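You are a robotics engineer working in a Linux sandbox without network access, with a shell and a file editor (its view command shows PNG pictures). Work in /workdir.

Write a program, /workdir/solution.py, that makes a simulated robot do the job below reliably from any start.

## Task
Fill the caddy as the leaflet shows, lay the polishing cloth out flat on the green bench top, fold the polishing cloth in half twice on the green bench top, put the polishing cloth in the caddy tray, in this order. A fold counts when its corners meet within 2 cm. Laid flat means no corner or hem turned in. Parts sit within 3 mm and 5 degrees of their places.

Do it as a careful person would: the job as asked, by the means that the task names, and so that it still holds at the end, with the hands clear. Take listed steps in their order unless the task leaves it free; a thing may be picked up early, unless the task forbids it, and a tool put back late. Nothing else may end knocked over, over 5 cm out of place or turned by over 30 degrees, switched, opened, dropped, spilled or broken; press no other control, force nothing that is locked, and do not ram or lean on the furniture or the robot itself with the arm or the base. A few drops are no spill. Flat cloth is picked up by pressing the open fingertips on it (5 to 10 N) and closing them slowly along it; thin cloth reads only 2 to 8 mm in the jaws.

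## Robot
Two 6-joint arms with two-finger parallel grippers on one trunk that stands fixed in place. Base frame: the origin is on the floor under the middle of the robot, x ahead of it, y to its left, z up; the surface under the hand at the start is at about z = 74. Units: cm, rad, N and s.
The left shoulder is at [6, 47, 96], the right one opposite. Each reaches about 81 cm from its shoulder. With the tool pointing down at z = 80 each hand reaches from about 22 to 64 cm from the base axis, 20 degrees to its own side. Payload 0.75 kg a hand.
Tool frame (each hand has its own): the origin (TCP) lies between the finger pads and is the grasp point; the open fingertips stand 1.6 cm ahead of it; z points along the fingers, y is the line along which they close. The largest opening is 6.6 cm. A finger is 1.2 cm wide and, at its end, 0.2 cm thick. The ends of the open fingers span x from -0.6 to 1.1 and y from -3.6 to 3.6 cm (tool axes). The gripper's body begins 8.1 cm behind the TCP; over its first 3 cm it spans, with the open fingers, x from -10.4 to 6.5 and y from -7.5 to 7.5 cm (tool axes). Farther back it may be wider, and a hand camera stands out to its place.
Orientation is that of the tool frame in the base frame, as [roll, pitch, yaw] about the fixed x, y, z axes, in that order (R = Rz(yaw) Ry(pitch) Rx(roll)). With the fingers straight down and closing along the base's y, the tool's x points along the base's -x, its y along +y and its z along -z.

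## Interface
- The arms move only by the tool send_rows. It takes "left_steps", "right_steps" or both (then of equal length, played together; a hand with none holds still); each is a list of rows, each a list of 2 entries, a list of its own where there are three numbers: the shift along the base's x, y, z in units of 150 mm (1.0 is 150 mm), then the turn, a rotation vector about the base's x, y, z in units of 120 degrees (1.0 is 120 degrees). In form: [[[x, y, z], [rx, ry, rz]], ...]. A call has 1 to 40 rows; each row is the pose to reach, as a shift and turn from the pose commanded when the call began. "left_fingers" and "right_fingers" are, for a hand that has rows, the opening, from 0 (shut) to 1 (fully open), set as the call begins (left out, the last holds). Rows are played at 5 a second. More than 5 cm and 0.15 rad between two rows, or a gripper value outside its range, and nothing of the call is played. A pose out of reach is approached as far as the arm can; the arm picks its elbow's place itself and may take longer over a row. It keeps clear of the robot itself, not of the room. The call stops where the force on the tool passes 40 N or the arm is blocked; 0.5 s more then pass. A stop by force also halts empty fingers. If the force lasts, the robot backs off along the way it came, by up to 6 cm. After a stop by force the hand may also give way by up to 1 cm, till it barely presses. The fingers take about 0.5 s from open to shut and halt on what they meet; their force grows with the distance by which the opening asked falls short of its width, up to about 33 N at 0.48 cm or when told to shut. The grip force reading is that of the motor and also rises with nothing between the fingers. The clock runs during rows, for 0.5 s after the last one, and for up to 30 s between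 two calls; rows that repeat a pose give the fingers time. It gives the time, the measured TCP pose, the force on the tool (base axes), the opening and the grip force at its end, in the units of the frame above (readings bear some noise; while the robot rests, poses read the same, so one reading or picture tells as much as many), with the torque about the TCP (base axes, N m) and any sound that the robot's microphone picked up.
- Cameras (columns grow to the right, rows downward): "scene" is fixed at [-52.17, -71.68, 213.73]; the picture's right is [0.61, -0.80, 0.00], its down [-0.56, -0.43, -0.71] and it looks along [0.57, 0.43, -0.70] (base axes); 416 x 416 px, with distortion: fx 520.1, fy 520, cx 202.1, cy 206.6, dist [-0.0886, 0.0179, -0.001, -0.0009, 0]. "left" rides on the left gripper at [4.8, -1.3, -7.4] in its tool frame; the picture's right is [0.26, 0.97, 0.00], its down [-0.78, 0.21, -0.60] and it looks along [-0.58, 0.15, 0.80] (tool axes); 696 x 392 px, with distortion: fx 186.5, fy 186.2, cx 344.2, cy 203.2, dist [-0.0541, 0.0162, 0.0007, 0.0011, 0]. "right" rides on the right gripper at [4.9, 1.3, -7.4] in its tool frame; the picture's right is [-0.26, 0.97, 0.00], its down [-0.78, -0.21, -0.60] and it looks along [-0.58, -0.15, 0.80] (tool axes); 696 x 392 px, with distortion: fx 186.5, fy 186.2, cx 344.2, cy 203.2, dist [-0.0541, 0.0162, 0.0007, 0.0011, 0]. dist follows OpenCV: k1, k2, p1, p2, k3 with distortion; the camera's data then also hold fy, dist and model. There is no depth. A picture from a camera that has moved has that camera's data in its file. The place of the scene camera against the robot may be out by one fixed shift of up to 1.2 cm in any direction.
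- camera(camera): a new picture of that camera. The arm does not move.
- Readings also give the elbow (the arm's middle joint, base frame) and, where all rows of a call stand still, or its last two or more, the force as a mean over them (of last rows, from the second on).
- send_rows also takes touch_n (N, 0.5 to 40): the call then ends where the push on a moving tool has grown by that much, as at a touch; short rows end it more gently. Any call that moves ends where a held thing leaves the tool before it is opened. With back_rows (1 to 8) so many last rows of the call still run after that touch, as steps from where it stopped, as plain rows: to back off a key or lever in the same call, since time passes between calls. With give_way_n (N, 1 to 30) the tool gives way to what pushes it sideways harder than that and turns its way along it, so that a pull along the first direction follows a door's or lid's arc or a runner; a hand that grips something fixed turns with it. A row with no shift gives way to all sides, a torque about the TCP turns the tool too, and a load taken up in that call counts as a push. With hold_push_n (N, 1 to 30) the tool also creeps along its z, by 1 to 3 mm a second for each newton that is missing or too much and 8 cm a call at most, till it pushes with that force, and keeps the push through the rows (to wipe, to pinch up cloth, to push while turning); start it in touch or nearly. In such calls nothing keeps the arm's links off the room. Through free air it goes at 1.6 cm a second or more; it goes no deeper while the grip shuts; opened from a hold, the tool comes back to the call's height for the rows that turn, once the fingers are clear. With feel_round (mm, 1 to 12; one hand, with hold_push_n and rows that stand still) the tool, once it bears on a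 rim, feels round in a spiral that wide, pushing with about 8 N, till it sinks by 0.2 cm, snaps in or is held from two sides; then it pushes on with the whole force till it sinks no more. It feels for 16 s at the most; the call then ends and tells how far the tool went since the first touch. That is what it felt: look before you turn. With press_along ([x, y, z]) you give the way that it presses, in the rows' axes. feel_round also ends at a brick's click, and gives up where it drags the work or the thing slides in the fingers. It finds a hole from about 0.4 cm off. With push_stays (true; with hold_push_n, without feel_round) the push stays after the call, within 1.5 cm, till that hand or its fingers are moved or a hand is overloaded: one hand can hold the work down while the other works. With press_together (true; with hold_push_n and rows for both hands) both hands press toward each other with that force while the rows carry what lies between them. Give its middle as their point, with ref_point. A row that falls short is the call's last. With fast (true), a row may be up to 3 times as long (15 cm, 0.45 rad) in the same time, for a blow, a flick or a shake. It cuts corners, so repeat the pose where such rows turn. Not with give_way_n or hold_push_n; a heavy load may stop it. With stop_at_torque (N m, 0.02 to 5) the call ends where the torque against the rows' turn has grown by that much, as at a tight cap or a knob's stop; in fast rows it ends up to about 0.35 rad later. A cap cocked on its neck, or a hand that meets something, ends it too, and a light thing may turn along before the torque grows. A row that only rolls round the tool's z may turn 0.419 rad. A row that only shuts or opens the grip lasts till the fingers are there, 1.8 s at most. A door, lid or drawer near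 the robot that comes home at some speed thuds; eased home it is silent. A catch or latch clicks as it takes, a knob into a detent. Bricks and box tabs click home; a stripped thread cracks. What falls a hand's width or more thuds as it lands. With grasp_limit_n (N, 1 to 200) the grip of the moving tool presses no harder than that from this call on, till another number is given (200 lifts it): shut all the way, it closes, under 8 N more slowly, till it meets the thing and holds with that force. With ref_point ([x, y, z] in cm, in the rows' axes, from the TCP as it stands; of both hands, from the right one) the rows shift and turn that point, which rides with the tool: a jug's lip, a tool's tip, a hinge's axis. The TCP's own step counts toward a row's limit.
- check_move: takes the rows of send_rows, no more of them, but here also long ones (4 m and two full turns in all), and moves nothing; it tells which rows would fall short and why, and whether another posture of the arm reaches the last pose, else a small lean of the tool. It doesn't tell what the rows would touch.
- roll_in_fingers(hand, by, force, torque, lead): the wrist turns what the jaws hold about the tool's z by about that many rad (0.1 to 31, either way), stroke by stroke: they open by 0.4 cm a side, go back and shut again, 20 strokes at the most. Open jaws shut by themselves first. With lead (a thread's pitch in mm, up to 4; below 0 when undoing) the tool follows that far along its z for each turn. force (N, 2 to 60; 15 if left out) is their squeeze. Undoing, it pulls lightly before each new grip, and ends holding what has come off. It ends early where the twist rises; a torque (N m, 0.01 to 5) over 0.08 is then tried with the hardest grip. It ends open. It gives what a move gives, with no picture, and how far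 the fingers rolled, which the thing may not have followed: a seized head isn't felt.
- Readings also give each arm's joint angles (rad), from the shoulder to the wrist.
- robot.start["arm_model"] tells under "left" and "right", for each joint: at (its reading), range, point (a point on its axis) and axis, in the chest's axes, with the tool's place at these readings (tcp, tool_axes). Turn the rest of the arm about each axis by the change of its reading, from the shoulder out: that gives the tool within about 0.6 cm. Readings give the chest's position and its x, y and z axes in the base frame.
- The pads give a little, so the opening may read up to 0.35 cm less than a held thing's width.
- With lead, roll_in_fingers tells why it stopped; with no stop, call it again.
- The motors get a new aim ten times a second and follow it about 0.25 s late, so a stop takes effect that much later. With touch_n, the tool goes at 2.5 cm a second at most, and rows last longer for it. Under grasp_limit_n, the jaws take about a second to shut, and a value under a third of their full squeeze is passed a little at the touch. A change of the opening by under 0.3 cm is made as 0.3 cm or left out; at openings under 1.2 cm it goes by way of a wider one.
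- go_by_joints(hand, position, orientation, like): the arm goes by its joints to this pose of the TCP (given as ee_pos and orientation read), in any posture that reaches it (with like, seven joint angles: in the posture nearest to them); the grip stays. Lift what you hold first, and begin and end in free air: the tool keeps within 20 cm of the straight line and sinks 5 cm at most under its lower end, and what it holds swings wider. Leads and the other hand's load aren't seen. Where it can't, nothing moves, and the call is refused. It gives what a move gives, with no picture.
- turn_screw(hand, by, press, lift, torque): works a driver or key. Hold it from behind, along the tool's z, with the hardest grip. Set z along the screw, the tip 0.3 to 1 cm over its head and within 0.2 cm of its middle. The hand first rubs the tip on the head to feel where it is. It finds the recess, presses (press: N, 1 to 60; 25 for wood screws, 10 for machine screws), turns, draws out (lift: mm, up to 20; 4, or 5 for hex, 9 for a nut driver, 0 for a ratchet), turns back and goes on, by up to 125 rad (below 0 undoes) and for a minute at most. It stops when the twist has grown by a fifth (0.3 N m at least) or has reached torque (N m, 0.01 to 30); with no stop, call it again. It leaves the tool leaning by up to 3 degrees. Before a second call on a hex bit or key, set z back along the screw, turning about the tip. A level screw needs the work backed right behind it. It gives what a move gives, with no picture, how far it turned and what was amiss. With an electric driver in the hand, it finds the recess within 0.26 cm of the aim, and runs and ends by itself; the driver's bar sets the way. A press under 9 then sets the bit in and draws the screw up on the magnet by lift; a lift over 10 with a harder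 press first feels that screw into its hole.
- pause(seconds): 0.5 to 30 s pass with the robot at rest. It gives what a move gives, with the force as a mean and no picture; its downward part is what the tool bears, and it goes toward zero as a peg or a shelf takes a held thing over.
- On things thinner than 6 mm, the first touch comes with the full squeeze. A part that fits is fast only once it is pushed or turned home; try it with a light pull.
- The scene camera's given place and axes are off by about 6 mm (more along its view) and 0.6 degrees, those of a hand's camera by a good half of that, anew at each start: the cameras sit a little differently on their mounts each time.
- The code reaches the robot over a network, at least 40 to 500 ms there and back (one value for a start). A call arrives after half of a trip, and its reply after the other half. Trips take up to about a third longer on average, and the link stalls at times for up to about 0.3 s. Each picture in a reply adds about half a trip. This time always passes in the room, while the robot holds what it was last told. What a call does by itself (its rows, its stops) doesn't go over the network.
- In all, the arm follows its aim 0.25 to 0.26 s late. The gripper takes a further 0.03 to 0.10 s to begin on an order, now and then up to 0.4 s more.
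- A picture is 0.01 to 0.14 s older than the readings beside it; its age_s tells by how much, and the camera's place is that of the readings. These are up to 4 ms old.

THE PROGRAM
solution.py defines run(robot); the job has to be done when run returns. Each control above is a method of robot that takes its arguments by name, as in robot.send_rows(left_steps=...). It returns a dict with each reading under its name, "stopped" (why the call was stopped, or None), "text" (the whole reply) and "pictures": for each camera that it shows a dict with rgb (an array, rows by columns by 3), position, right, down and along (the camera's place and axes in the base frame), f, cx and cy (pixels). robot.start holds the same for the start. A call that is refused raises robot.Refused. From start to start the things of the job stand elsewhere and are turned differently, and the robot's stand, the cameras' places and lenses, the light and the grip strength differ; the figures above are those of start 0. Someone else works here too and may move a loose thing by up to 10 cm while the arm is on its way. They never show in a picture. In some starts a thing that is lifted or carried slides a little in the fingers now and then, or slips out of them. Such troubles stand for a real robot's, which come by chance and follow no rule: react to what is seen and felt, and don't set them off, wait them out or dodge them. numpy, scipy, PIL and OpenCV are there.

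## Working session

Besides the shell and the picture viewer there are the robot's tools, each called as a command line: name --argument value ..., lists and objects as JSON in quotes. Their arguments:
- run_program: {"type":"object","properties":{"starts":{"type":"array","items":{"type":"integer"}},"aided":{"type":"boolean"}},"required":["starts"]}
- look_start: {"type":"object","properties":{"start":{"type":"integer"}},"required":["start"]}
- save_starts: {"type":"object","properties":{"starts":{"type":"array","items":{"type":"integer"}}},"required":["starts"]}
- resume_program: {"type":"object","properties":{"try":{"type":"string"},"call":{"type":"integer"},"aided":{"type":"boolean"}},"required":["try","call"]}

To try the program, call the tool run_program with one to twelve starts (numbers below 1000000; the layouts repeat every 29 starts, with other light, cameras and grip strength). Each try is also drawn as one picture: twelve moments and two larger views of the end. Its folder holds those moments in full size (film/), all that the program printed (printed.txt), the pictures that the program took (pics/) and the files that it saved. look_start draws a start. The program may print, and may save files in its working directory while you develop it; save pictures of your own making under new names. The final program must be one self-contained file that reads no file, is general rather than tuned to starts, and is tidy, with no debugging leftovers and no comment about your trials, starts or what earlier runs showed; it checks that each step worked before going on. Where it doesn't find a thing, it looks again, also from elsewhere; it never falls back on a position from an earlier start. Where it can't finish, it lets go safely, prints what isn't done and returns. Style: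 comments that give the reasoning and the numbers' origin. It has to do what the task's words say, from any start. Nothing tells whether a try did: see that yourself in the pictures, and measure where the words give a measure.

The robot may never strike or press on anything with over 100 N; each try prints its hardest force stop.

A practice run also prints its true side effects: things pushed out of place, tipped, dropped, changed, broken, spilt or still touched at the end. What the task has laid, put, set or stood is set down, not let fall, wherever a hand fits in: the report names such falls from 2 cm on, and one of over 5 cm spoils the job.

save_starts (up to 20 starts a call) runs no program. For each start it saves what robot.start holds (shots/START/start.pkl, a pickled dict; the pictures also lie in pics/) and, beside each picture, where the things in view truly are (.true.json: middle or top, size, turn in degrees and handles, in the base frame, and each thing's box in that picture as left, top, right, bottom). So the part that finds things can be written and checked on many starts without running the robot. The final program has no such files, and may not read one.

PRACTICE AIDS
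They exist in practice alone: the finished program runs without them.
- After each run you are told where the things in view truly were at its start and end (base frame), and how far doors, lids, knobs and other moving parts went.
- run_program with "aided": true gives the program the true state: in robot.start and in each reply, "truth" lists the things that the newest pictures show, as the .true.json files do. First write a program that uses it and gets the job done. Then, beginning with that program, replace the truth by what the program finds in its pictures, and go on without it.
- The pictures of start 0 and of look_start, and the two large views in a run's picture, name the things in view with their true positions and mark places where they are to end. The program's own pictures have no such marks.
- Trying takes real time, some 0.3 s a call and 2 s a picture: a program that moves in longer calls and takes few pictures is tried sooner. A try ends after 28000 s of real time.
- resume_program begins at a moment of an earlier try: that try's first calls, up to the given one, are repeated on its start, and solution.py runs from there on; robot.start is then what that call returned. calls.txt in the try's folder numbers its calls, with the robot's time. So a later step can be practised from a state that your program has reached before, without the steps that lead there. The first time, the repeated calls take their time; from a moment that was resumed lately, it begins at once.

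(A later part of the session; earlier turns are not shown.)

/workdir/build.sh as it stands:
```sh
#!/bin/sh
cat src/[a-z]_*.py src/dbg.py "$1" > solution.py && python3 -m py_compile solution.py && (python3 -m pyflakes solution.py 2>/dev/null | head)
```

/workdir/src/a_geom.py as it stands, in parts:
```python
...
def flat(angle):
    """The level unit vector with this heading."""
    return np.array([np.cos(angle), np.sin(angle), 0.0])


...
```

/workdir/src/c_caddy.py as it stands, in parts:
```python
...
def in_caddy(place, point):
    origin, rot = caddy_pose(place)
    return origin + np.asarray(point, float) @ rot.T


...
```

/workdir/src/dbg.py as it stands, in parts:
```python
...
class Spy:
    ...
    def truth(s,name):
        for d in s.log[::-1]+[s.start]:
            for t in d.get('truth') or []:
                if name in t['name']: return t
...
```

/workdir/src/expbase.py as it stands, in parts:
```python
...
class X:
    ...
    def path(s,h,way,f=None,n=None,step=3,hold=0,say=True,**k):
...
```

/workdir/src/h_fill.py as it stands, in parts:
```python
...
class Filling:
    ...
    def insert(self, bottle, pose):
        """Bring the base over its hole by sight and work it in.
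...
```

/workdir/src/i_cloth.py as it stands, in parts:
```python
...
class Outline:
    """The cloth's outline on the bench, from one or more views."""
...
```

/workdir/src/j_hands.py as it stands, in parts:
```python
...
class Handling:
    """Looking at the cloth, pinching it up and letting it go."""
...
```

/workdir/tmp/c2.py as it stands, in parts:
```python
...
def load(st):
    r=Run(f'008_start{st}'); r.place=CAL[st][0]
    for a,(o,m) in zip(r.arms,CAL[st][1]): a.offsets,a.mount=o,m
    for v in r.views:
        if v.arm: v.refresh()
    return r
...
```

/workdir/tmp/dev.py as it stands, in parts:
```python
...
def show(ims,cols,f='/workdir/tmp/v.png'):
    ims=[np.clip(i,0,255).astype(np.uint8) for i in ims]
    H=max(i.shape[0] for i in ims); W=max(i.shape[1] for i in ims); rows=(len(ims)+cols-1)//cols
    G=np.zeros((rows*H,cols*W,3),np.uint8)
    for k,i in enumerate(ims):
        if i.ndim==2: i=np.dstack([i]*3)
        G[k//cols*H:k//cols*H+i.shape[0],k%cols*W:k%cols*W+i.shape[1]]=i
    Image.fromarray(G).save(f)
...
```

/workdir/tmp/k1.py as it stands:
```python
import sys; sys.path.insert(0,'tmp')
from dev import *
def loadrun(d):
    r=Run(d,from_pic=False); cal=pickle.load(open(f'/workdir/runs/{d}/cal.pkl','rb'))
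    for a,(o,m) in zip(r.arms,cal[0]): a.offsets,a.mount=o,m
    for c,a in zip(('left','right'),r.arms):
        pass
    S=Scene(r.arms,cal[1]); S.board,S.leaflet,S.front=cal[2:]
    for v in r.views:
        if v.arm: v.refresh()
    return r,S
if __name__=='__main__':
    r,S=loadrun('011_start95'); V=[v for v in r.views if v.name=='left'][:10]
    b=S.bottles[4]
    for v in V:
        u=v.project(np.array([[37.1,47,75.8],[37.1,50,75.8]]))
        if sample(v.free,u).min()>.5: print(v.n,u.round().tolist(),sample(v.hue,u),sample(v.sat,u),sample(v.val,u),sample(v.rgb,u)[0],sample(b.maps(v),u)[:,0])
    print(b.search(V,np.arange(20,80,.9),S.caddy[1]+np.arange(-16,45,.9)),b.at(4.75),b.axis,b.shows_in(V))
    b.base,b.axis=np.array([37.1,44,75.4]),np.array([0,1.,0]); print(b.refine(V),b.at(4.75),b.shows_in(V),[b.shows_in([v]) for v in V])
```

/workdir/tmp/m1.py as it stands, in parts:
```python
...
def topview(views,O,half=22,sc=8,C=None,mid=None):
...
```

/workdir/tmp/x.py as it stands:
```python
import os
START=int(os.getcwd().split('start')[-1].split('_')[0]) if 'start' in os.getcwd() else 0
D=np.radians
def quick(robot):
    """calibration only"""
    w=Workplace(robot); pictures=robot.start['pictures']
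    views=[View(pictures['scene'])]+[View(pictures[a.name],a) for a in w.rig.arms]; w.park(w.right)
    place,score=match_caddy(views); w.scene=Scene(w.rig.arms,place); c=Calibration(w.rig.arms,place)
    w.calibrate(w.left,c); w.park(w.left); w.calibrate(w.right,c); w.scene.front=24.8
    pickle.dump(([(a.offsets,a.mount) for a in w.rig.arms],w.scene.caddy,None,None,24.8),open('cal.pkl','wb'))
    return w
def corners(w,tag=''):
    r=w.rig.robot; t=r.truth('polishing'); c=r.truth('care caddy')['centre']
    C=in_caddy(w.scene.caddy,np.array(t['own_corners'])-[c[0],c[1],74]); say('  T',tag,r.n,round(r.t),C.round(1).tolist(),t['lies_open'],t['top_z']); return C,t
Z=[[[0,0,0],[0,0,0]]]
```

```bash
cd /workdir; cat > tmp/m2.py <<'E'
import sys; sys.path.insert(0,'tmp')
from k1 import *
from m1 import topview
def surveys(d):
    r,S=loadrun(d); out=[]; cur=[]
    for v in [v for v in r.views if v.name=='right' and v.width<.03][3:]:
        if cur and v.n-cur[-1].n>4: out.append(cur); cur=[]
        cur.append(v)
    return r,S,out+[cur]
def tc(S,v):
    c=next(t for n,t in v.truth.items() if 'care caddy' in n and 'goal' not in n)['centre']; t=next(t for n,t in v.truth.items() if 'polishing' in n and 'goal' not in n)
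    return in_caddy(S.caddy,np.array(t['own_corners'])-[c[0],c[1],74])
if __name__=='__main__':
  ims=[]
  for d in sys.argv[2:]:
    r,S,G=surveys(d)
    for V in G[1:4]: ims.append(topview(V,Outline(V,S),24,5.5,tc(S,V[-1])))
  show(ims,int(sys.argv[1]))
E
python3 tmp/m2.py 6 $(ls runs | grep ^012 | head -8); grep -v cands runs/012_start116/log.txt | cut -c1-170 | head -32
```

```text
  T look 24 65 [[39.3, -31.7, 74.1], [36.9, -40.4, 75.9], [53.1, -36.3, 74.1], [47.4, -25.0, 74.1]] 0.24 80.8
pressed [0.25, 0.1, 0.21] [-8.3, -4.3, 18.7]
shut 0.35 7.2 [0.7, -0.12, 0.24]
  T lifted 32 85 [[39.3, -31.6, 74.1], [36.8, -40.4, 75.8], [53.0, -36.1, 74.1], [47.6, -26.5, 78.1]] 0.25 79.9
w 0.27 4.6
  T hang 34 89 [[39.3, -31.4, 92.3], [36.5, -28.1, 80.3], [31.4, -37.2, 94.2], [34.9, -31.3, 119.3]] 0.14 121.2
off [2.84, 3.9, -0.0] j 3 2.87
  T turned 35 93 [[39.9, -32.4, 91.7], [35.9, -26.3, 79.7], [33.5, -35.8, 93.5], [34.2, -31.6, 118.5]] 0.14 120.4
off [2.99, 5.87, -41.28] 17.99
  T laid 36 100 [[50.7, -20.9, 74.1], [36.4, -29.0, 74.2], [45.9, -19.0, 75.1], [64.9, -0.5, 76.0]] 0.6 78.5
None
  T look 46 116 [[50.7, -20.9, 74.1], [36.5, -29.0, 74.2], [46.0, -19.0, 75.1], [66.4, -0.1, 74.1]] 0.61 77.1
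pressed [0.13, 0.14, 0.17] [-9.2, -6.2, 24.0]
shut 0.19 33.1 [0.71, 0.64, 0.2]
  T lifted 54 133 [[50.1, -21.1, 74.1], [38.0, -27.8, 79.2], [45.3, -19.7, 75.7], [65.6, -0.2, 74.1]] 0.6 80.5
w 0.19 32.9
  T hang 56 137 [[31.3, -36.7, 93.1], [34.3, -32.0, 120.4], [37.1, -26.5, 93.5], [34.4, -32.4, 79.5]] 0.14 121.7
off [1.22, -0.42, -0.0] j 1 1.7
  T turned 57 143 [[38.2, -36.1, 91.7], [34.6, -31.9, 119.3], [31.4, -25.9, 92.6], [35.5, -33.5, 78.5]] 0.14 120.6
off [2.2, -1.34, -42.15] -76.41
  T laid 58 150 [[54.4, -16.0, 74.1], [64.0, -1.5, 75.5], [40.0, -15.0, 74.1], [42.8, -32.4, 74.1]] 0.43 76.9
None
  T look 66 162 [[54.4, -16.1, 74.1], [65.6, -1.1, 75.8], [40.0, -15.0, 74.1], [42.8, -32.4, 74.1]] 0.44 76.8
pressed [0.13, 0.09, 0.19] [-8.7, -3.8, 20.2]
shut 0.24 33.2 [0.63, 0.46, 0.21]
  T lifted 78 189 [[54.4, -16.4, 74.1], [65.4, -1.7, 75.6], [39.3, -14.9, 74.2], [44.5, -30.8, 78.8]] 0.43 80.7
w 0.22 33.1
  T hang 80 193 [[28.2, -31.0, 94.5], [32.0, -31.4, 80.9], [37.0, -27.1, 93.6], [34.5, -31.7, 119.6]] 0.14 121.5
off [-1.4, 0.41, -0.0] j 3 2.1
  T turned 81 200 [[33.2, -26.2, 94.4], [33.6, -29.4, 80.7], [38.0, -36.2, 93.7], [33.9, -32.3, 119.5]] 0.14 121.4
off [0.64, 3.06, -40.59] 33.23
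  T laid 82 207 [[54.1, -8.7, 74.1], [40.9, -28.7, 74.1], [51.7, -20.5, 76.7], [65.0, -0.1, 79.3]] 0.48 82.3
```

View /workdir/tmp/v.png

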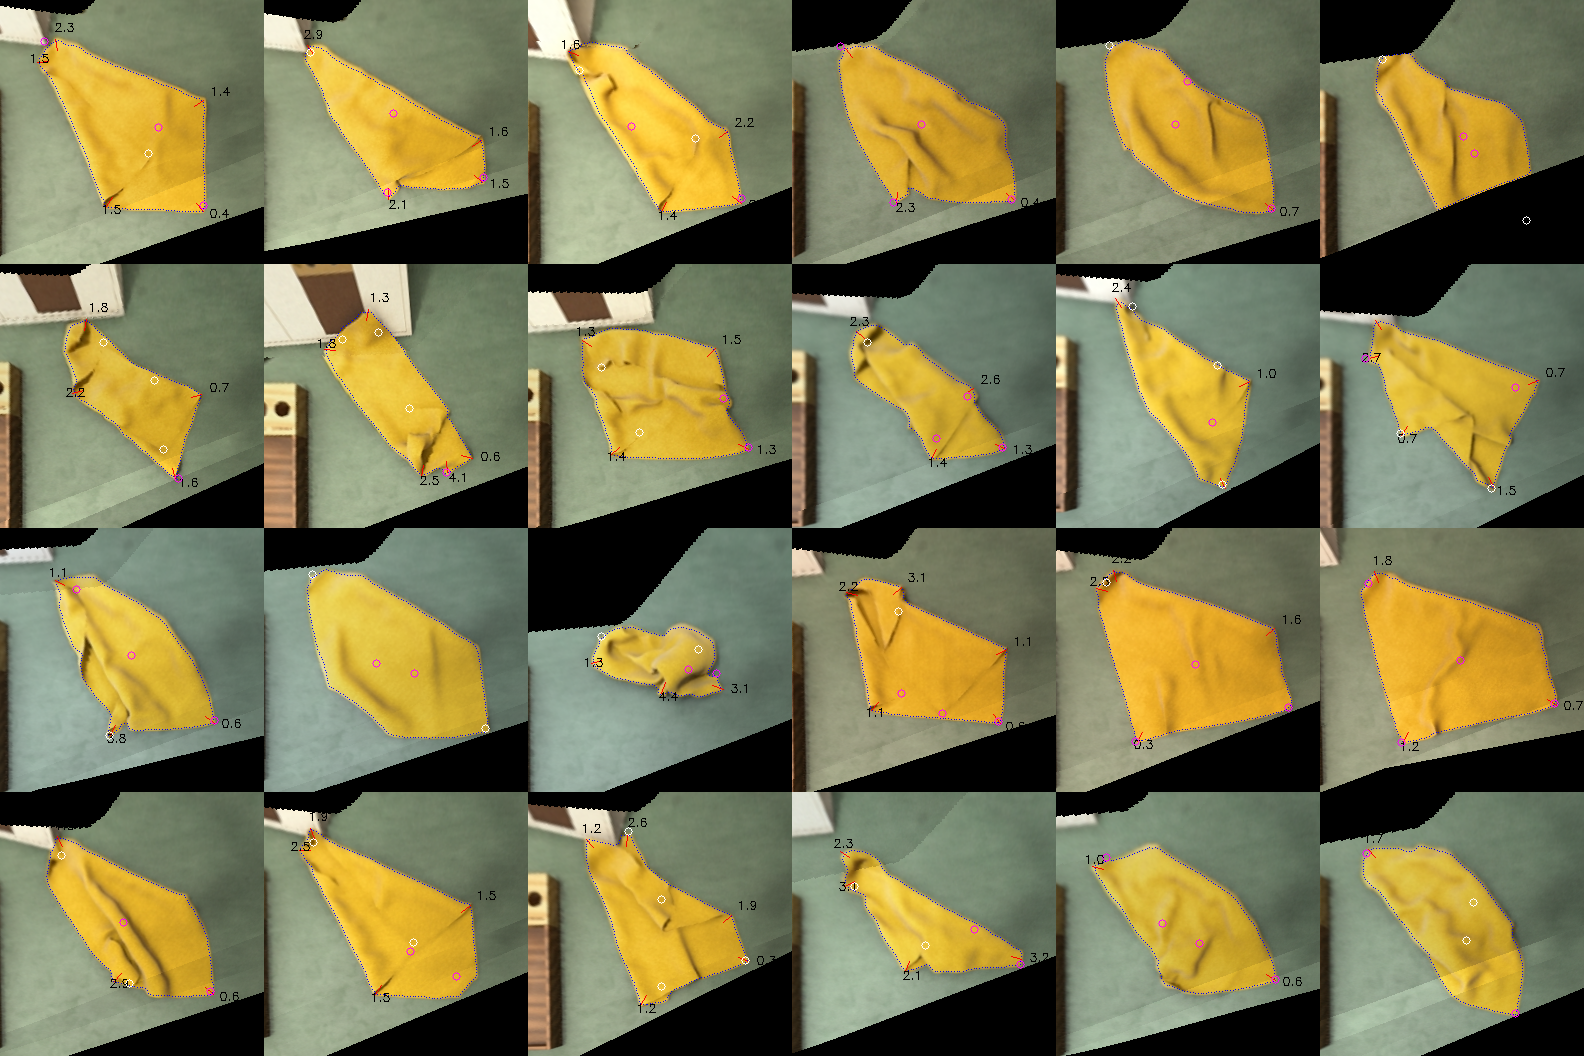

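```bash
cd /workdir
python3 - <<'E'
import pickle,glob
for f in sorted(glob.glob('/workdir/runs/012_*/log.pkl')):
    L=pickle.load(open(f,'rb'))
    for i,d in enumerate(L):
        if d.get('stopped') or 'out of reach' in d.get('text',''):
            p=next(e for e in L[i-1::-1] if 'right_ee_pos' in e)
            print(f[-11:-8],d['n'],{k:v for k,v in d['args'].items() if 'steps' not in k},len(d['args'].get('right_steps',[])),p['right_ee_pos'],p['right_force'],'->',d['right_ee_pos'],d['right_gripper_width'],(d['stopped'] or 'reach')[:60])
L=pickle.load(open('/workdir/runs/012_start116/log.pkl','rb'))
for d in L[24:33]+L[46:55]:
    if 'right_ee_pos' in d: print(d['n'],d['time_s'],len(d['args']['right_steps']),d['right_ee_pos'],d['right_force'],d['right_gripper_width'],d['right_grip_force'])
L=pickle.load(open('/workdir/runs/012_start208/log.pkl','rb'))
for d in L[24:34]:
    if 'right_ee_pos' in d: print(d['n'],d['time_s'],len(d['args']['right_steps']),d['args'].get('hold_push_n'),d['right_ee_pos'],d['right_force'],d['right_gripper_width'],d['right_grip_force'])
E
grep -h -E "pressed|^shut|^w " runs/012_start{208,268,147,330}/log.txt | paste - - - | cut -c1-150
```

```text
116 82 {} 30 [34.22, -31.53, 121.31] [-2.7, -1.6, -5.1] -> [63.01, 0.06, 81.45] 0.21 stopped in row 30 (right hand): the force on the tool passed
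147 65 {} 30 [32.89, -31.79, 121.28] [-2.9, -1.8, -3.8] -> [63.46, -2.05, 77.68] 0.23 stopped in row 30 (right hand): the force on the tool passed
147 93 {} 30 [32.91, -31.66, 120.9] [-0.5, 0.3, -0.4] -> [63.05, -2.01, 77.16] 0.31 stopped in row 30 (right hand): the force on the tool passed
177 36 {'right_fingers': 0.0} 16 [61.86, -3.01, 80.74] [8.8, 8.0, -7.1] -> [61.88, -3.19, 82.4] 0.0 reach
177 56 {} 31 [33.13, -31.46, 120.73] [4.2, 2.4, 4.4] -> [63.38, -1.35, 80.14] 0.28 stopped in row 31 (right hand): the force on the tool passed
238 38 {} 31 [33.46, -31.59, 121.17] [-2.9, -2.1, -4.2] -> [62.62, -1.57, 77.71] 0.19 stopped in row 31 (right hand): the force on the tool passed
238 58 {} 30 [33.73, -31.72, 121.23] [-1.5, -1.1, -2.5] -> [62.76, -1.22, 77.25] 0.24 stopped in row 30 (right hand): the force on the tool passed
238 79 {} 32 [33.4, -31.53, 121.25] [-3.0, -1.3, -4.0] -> [63.39, -0.43, 80.43] 0.29 stopped in row 32 (right hand): the force on the tool passed
268 38 {'right_fingers': 0.0} 22 [62.18, -3.73, 79.66] [9.6, 7.2, -6.2] -> [62.27, -3.77, 80.75] 0.0 reach
268 55 {} 30 [32.93, -32.33, 121.02] [-2.1, -2.0, -3.6] -> [63.28, -2.88, 76.27] 0.18 stopped in row 30 (right hand): the force on the tool passed
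298 38 {} 29 [32.57, -31.37, 120.94] [0.8, -0.7, 1.8] -> [63.29, -3.35, 75.88] 0.27 stopped in row 29 (right hand): the force on the tool passed
330 37 {} 31 [32.83, -32.14, 120.93] [-0.1, -0.4, -0.9] -> [62.14, -2.55, 76.05] 0.34 stopped in row 31 (right hand): the force on the tool passed
25 68.5 11 [47.02, -26.29, 82.15] [0.2, 0.5, 3.6] 4.46 0.0
26 70.6 6 [47.31, -26.19, 76.29] [-0.6, -0.2, 2.9] 4.46 0.0
27 71.9 2 [47.73, -26.01, 76.15] [-5.3, -2.9, 2.7] 4.46 0.1
28 73.2 2 [47.69, -26.09, 76.34] [7.3, 3.5, -4.5] 4.46 0.1
29 75.1 5 [47.76, -25.99, 75.79] [-8.3, -4.3, 18.7] 4.46 0.1
30 81.4 3 [48.2, -26.21, 75.83] [-4.8, -3.8, 15.2] 0.35 6.8
31 82.6 2 [48.21, -26.21, 75.83] [-4.3, -3.7, 15.2] 0.35 7.2
32 84.7 6 [47.58, -26.06, 80.5] [0.2, 0.7, -4.4] 0.27 4.6
33 89.4 19 [34.91, -31.05, 121.82] [0.5, 0.9, -3.0] 0.27 5.0
47 120.7 17 [37.47, -26.7, 82.65] [0.4, 0.3, 3.4] 4.46 0.1
48 123.0 6 [37.9, -26.65, 76.05] [1.7, 0.4, 2.1] 4.46 0.0
49 124.2 2 [38.39, -26.32, 76.62] [0.1, 0.6, -5.4] 4.46 0.2
50 125.5 2 [37.83, -26.59, 76.16] [1.4, 0.2, 2.1] 4.46 0.1
51 127.5 5 [38.11, -26.34, 75.78] [-9.2, -6.2, 24.0] 4.34 0.1
52 129.3 3 [38.67, -25.82, 75.84] [-0.8, -1.5, 18.5] 0.19 33.3
53 130.7 2 [38.67, -25.82, 75.84] [-1.0, -0.2, 17.9] 0.19 33.1
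54 132.8 6 [38.06, -26.56, 80.58] [0.5, 0.3, -4.9] 0.19 32.9
55 137.4 19 [34.43, -31.03, 121.73] [-4.6, -2.5, -6.3] 0.19 33.3
25 62.6 11 None [45.76, -22.97, 82.26] [0.8, 2.0, 2.3] 4.49 0.0
26 64.5 6 None [46.38, -23.19, 76.64] [1.3, 1.0, 2.7] 4.49 0.0
27 65.6 2 None [46.64, -22.93, 76.41] [-7.4, -3.7, 1.1] 4.49 0.0
28 67.7 7 6 [46.75, -22.87, 75.85] [-6.9, -4.2, 9.5] 4.49 0.8
29 74.2 5 6 [47.2, -23.23, 75.87] [0.9, -2.0, 9.2] 0.34 5.7
30 75.5 3 None [47.19, -23.24, 75.86] [1.0, -2.2, 8.7] 0.34 6.3
31 76.6 2 None [47.19, -23.24, 75.86] [0.9, -2.1, 9.6] 0.34 6.5
32 78.3 5 None [45.87, -22.72, 79.93] [0.5, -0.4, -4.1] 0.29 5.0
33 82.8 19 None [33.14, -31.1, 121.82] [0.4, 1.1, -3.5] 0.29 5.0
pressed [0.28, 0.1, -0.02] [-6.9, -4.2, 9.5]	shut 0.34 6.5 [0.72, -0.27, -0.01]	w 0.29 5.0
pressed [0.1, 0.04, -0.08] [-6.9, -4.0, 9.5]	shut 0.23 32.4 [0.28, 0.16, -0.08]	w 0.23 33.2
pressed [0.32, 0.06, -0.04] [-6.4, -4.4, 10.0]	shut 0.25 33.2 [0.18, 0.74, -0.03]	w 0.23 32.7
pressed [0.03, 0.06, 0.5] [0.1, 0.0, 10.2]	shut 0.21 33.2 [0.35, -0.43, 0.45]	w 0.21 32.9
pressed [0.19, 0.05, 0.24] [-4.9, -3.1, 8.4]	shut 0.18 33.0 [0.45, 0.22, 0.27]	w 0.17 32.7
pressed [0.03, -0.08, 0.38] [-1.8, -2.3, 11.1]	shut 0.0 2.9 [-0.01, 0.05, 0.37]	w 0.0 0.0
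pressed [0.4, 0.24, 0.23] [-2.6, -1.4, 7.5]	shut 0.47 2.1 [0.56, 0.21, 0.19]	w 0.23 22.9
pressed [0.02, 0.02, 0.14] [-2.5, -1.1, 12.2]	shut 0.23 22.5 [0.04, 0.06, 0.17]	w 0.23 23.3
pressed [0.08, -0.04, 0.14] [-0.2, -1.0, 8.4]	shut 0.31 3.0 [0.1, 0.15, 0.17]	w 0.27 3.6
pressed [0.01, -0.12, 0.3] [-1.6, -1.0, 10.4]	shut 0.35 20.9 [0.1, 0.04, 0.3]	w 0.35 21.0
pressed [0.05, -0.02, 0.3] [-4.9, -4.9, 10.1]	shut 0.32 3.1 [0.09, 0.12, 0.27]	w 0.3 2.8
pressed [-0.01, 0.06, 0.13] [-4.0, -2.1, 12.0]	shut 0.27 21.1 [0.01, 0.36, 0.18]	w 0.27 21.3
```

```bash
cd /workdir && ls -la . src tmp runs | head -150 && wc -l src/*
```

```text
.:
total 144
drwxr-xr-x  9 agent agent  4096 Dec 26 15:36 .
drwxr-xr-x 22 root  root   4096 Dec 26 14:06 ..
drwxr-xr-x  2 agent agent  4096 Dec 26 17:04 __pycache__
-rwxr-xr-x  1 agent agent   152 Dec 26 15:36 build.sh
drwxr-xr-x  2 agent agent  4096 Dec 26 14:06 pics
drwxr-xr-x 52 agent agent  4096 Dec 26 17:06 runs
drwxr-xr-x 42 agent agent  4096 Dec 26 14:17 shots
-rw-r--r--  1 agent agent 98140 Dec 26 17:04 solution.py
drwxr-xr-x  2 agent agent  4096 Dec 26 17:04 src
drwxr-xr-x  3 agent agent  4096 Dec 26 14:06 start0
drwxr-xr-x  2 agent agent  4096 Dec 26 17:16 tmp

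runs:
total 208
drwxr-xr-x 52 agent agent 4096 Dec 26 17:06 .
drwxr-xr-x  9 agent agent 4096 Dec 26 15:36 ..
drwxr-xr-x  4 agent agent 4096 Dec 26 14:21 003_start0
drwxr-xr-x  4 agent agent 4096 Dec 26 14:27 004_start0
drwxr-xr-x  4 agent agent 4096 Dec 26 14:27 004_start1
drwxr-xr-x  4 agent agent 4096 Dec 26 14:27 004_start10
drwxr-xr-x  4 agent agent 4096 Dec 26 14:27 004_start4
drwxr-xr-x  4 agent agent 4096 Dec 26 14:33 005_start2
drwxr-xr-x  4 agent agent 4096 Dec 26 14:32 005_start4
drwxr-xr-x  4 agent agent 4096 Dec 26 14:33 005_start6
drwxr-xr-x  4 agent agent 4096 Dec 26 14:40 006_start3
drwxr-xr-x  4 agent agent 4096 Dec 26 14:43 006_start4
drwxr-xr-x  4 agent agent 4096 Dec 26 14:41 006_start6
drwxr-xr-x  4 agent agent 4096 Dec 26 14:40 006_start7
drwxr-xr-x  4 agent agent 4096 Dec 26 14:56 007_start4
drwxr-xr-x  4 agent agent 4096 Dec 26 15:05 008_start58
drwxr-xr-x  4 agent agent 4096 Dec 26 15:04 008_start61
drwxr-xr-x  4 agent agent 4096 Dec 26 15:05 008_start62
drwxr-xr-x  4 agent agent 4096 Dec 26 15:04 008_start65
drwxr-xr-x  4 agent agent 4096 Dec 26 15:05 008_start66
drwxr-xr-x  4 agent agent 4096 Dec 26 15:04 008_start67
drwxr-xr-x  4 agent agent 4096 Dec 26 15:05 008_start68
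drwxr-xr-x  4 agent agent 4096 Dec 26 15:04 008_start72
drwxr-xr-x  4 agent agent 4096 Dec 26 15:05 008_start74
drwxr-xr-x  4 agent agent 4096 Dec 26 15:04 008_start76
drwxr-xr-x  4 agent agent 4096 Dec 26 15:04 008_start79
drwxr-xr-x  4 agent agent 4096 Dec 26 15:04 008_start81
drwxr-xr-x  4 agent agent 4096 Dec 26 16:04 009_start58
drwxr-xr-x  4 agent agent 4096 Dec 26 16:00 009_start59
drwxr-xr-x  4 agent agent 4096 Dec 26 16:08 009_start62
drwxr-xr-x  4 agent agent 4096 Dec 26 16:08 009_start64
drwxr-xr-x  4 agent agent 4096 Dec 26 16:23 010_start58
drwxr-xr-x  4 agent agent 4096 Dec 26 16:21 010_start59
drwxr-xr-x  4 agent agent 4096 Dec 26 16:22 010_start62
drwxr-xr-x  4 agent agent 4096 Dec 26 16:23 010_start64
drwxr-xr-x  4 agent agent 4096 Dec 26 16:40 011_start103
drwxr-xr-x  4 agent agent 4096 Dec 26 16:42 011_start105
drwxr-xr-x  4 agent agent 4096 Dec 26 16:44 011_start108
drwxr-xr-x  4 agent agent 4096 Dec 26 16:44 011_start110
drwxr-xr-x  4 agent agent 4096 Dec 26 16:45 011_start114
drwxr-xr-x  4 agent agent 4096 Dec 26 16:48 011_start90
drwxr-xr-x  4 agent agent 4096 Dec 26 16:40 011_start91
drwxr-xr-x  4 agent agent 4096 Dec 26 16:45 011_start95
drwxr-xr-x  4 agent agent 4096 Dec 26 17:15 012_start116
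drwxr-xr-x  4 agent agent 4096 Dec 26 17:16 012_start147
drwxr-xr-x  4 agent agent 4096 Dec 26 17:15 012_start177
drwxr-xr-x  4 agent agent 4096 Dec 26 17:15 012_start208
drwxr-xr-x  4 agent agent 4096 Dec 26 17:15 012_start238
drwxr-xr-x  4 agent agent 4096 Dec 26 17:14 012_start268
drwxr-xr-x  4 agent agent 4096 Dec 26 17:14 012_start298
drwxr-xr-x  4 agent agent 4096 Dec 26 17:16 012_start330
drwxr-xr-x  4 agent agent 4096 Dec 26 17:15 012_start361

src:
total 132
drwxr-xr-x 2 agent agent  4096 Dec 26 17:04 .
drwxr-xr-x 9 agent agent  4096 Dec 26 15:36 ..
-rw-r--r-- 1 agent agent 15226 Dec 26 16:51 a_geom.py
-rw-r--r-- 1 agent agent  7883 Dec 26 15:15 b_view.py
-rw-r--r-- 1 agent agent  8507 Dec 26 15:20 c_caddy.py
-rw-r--r-- 1 agent agent  1425 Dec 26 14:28 cam.py
-rw-r--r-- 1 agent agent 20720 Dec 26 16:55 d_bottle.py
-rw-r--r-- 1 agent agent  2240 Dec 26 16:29 dbg.py
-rw-r--r-- 1 agent agent  7477 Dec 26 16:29 e_scene.py
-rw-r--r-- 1 agent agent  2001 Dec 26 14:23 expbase.py
-rw-r--r-- 1 agent agent  9399 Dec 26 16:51 f_plan.py
-rw-r--r-- 1 agent agent  6628 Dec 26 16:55 g_work.py
-rw-r--r-- 1 agent agent 10295 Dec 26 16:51 h_fill.py
-rw-r--r-- 1 agent agent  3984 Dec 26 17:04 i_cloth.py
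-rw-r--r-- 1 agent agent  1547 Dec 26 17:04 j_hands.py
-rw-r--r-- 1 agent agent  1858 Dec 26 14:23 kin.py

tmp:
total 16168
drwxr-xr-x 2 agent agent    4096 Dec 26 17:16 .
drwxr-xr-x 9 agent agent    4096 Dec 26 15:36 ..
-rw-r--r-- 1 agent agent     700 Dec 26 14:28 a2.py
-rw-r--r-- 1 agent agent     334 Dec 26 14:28 a3.py
-rw-r--r-- 1 agent agent    1995 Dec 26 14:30 a4.py
-rw-r--r-- 1 agent agent    1346 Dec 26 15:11 b1.py
-rw-r--r-- 1 agent agent    1639 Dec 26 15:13 b2.py
-rw-r--r-- 1 agent agent    1221 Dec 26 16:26 b3.py
-rw-r--r-- 1 agent agent    1035 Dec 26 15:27 b4.py
-rw-r--r-- 1 agent agent    8365 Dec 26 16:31 bot8.pkl
-rw-r--r-- 1 agent agent     776 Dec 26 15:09 c1.py
-rw-r--r-- 1 agent agent    1237 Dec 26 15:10 c2.py
-rw-r--r-- 1 agent agent    4658 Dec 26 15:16 cal8.pkl
-rw-r--r-- 1 agent agent    2241 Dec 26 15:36 dev.py
-rw-r--r-- 1 agent agent    4234 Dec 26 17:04 e.py
-rw-r--r-- 1 agent agent     905 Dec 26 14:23 e2.py
-rw-r--r-- 1 agent agent    1192 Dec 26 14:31 e3.py
-rw-r--r-- 1 agent agent    2808 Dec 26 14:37 e4.py
-rw-r--r-- 1 agent agent    2865 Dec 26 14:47 e5.py
-rw-r--r-- 1 agent agent    1675 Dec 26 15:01 e6.py
-rw-r--r-- 1 agent agent     393 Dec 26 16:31 e7.py
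-rw-r--r-- 1 agent agent    2778 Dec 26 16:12 e8.py
-rw-r--r-- 1 agent agent    3326 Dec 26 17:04 e9.py
-rw-r--r-- 1 agent agent  176447 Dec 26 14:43 end.png
-rw-r--r-- 1 agent agent    1477 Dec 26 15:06 f1.py
-rw-r--r-- 1 agent agent    1255 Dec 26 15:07 f2.py
-rw-r--r-- 1 agent agent     401 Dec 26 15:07 f3.py
-rwxr-xr-x 1 agent agent     802 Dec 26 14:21 grid.py
-rw-r--r-- 1 agent agent     988 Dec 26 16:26 h1.py
-rw-r--r-- 1 agent agent     949 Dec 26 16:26 h2.py
-rw-r--r-- 1 agent agent     736 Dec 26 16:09 j1.py
-rw-r--r-- 1 agent agent    1502 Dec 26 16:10 j2.py
-rw-r--r-- 1 agent agent     527 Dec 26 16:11 j3.py
-rw-r--r-- 1 agent agent    1009 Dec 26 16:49 k1.py
-rw-r--r-- 1 agent agent     547 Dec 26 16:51 k2.py
-rw-r--r-- 1 agent agent     669 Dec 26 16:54 k3.py
-rw-r--r-- 1 agent agent     738 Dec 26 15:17 l1.py
-rw-r--r-- 1 agent agent     375 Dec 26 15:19 l2.py
-rw-r--r-- 1 agent agent     610 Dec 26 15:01 ls.py
-rw-r--r-- 1 agent agent 2677116 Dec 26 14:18 m0.png
-rw-r--r-- 1 agent agent    1236 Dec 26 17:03 m1.py
-rw-r--r-- 1 agent agent 2543606 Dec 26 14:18 m12.png
-rw-r--r-- 1 agent agent 2753838 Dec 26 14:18 m18.png
-rw-r--r-- 1 agent agent     748 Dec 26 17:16 m2.py
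-rw-r--r-- 1 agent agent 2801131 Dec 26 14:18 m24.png
-rw-r--r-- 1 agent agent 2634528 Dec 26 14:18 m6.png
-rw-r--r-- 1 agent agent     492 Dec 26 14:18 mont.py
-rw-r--r-- 1 agent agent    2949 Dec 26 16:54 o1.txt
-rw-r--r-- 1 agent agent    3143 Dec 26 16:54 o2.txt
-rw-r--r-- 1 agent agent    2197 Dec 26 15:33 p1.py
-rw-r--r-- 1 agent agent    1222 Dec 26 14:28 plot.py
-rw-r--r-- 1 agent agent  379327 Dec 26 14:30 reg0.pkl
-rw-r--r-- 1 agent agent    4394 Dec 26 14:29 reg0.py
-rw-r--r-- 1 agent agent     807 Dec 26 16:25 s1.py
-rw-r--r-- 1 agent agent 1669801 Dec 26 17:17 v.png
-rw-r--r-- 1 agent agent  684690 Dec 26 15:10 w.png
-rw-r--r-- 1 agent agent     908 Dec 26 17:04 x.py
  361 src/a_geom.py
  163 src/b_view.py
  180 src/c_caddy.py
   24 src/cam.py
  339 src/d_bottle.py
   42 src/dbg.py
  143 src/e_scene.py
   37 src/expbase.py
  167 src/f_plan.py
  130 src/g_work.py
  212 src/h_fill.py
   69 src/i_cloth.py
   41 src/j_hands.py
   33 src/kin.py
 1941 total
```

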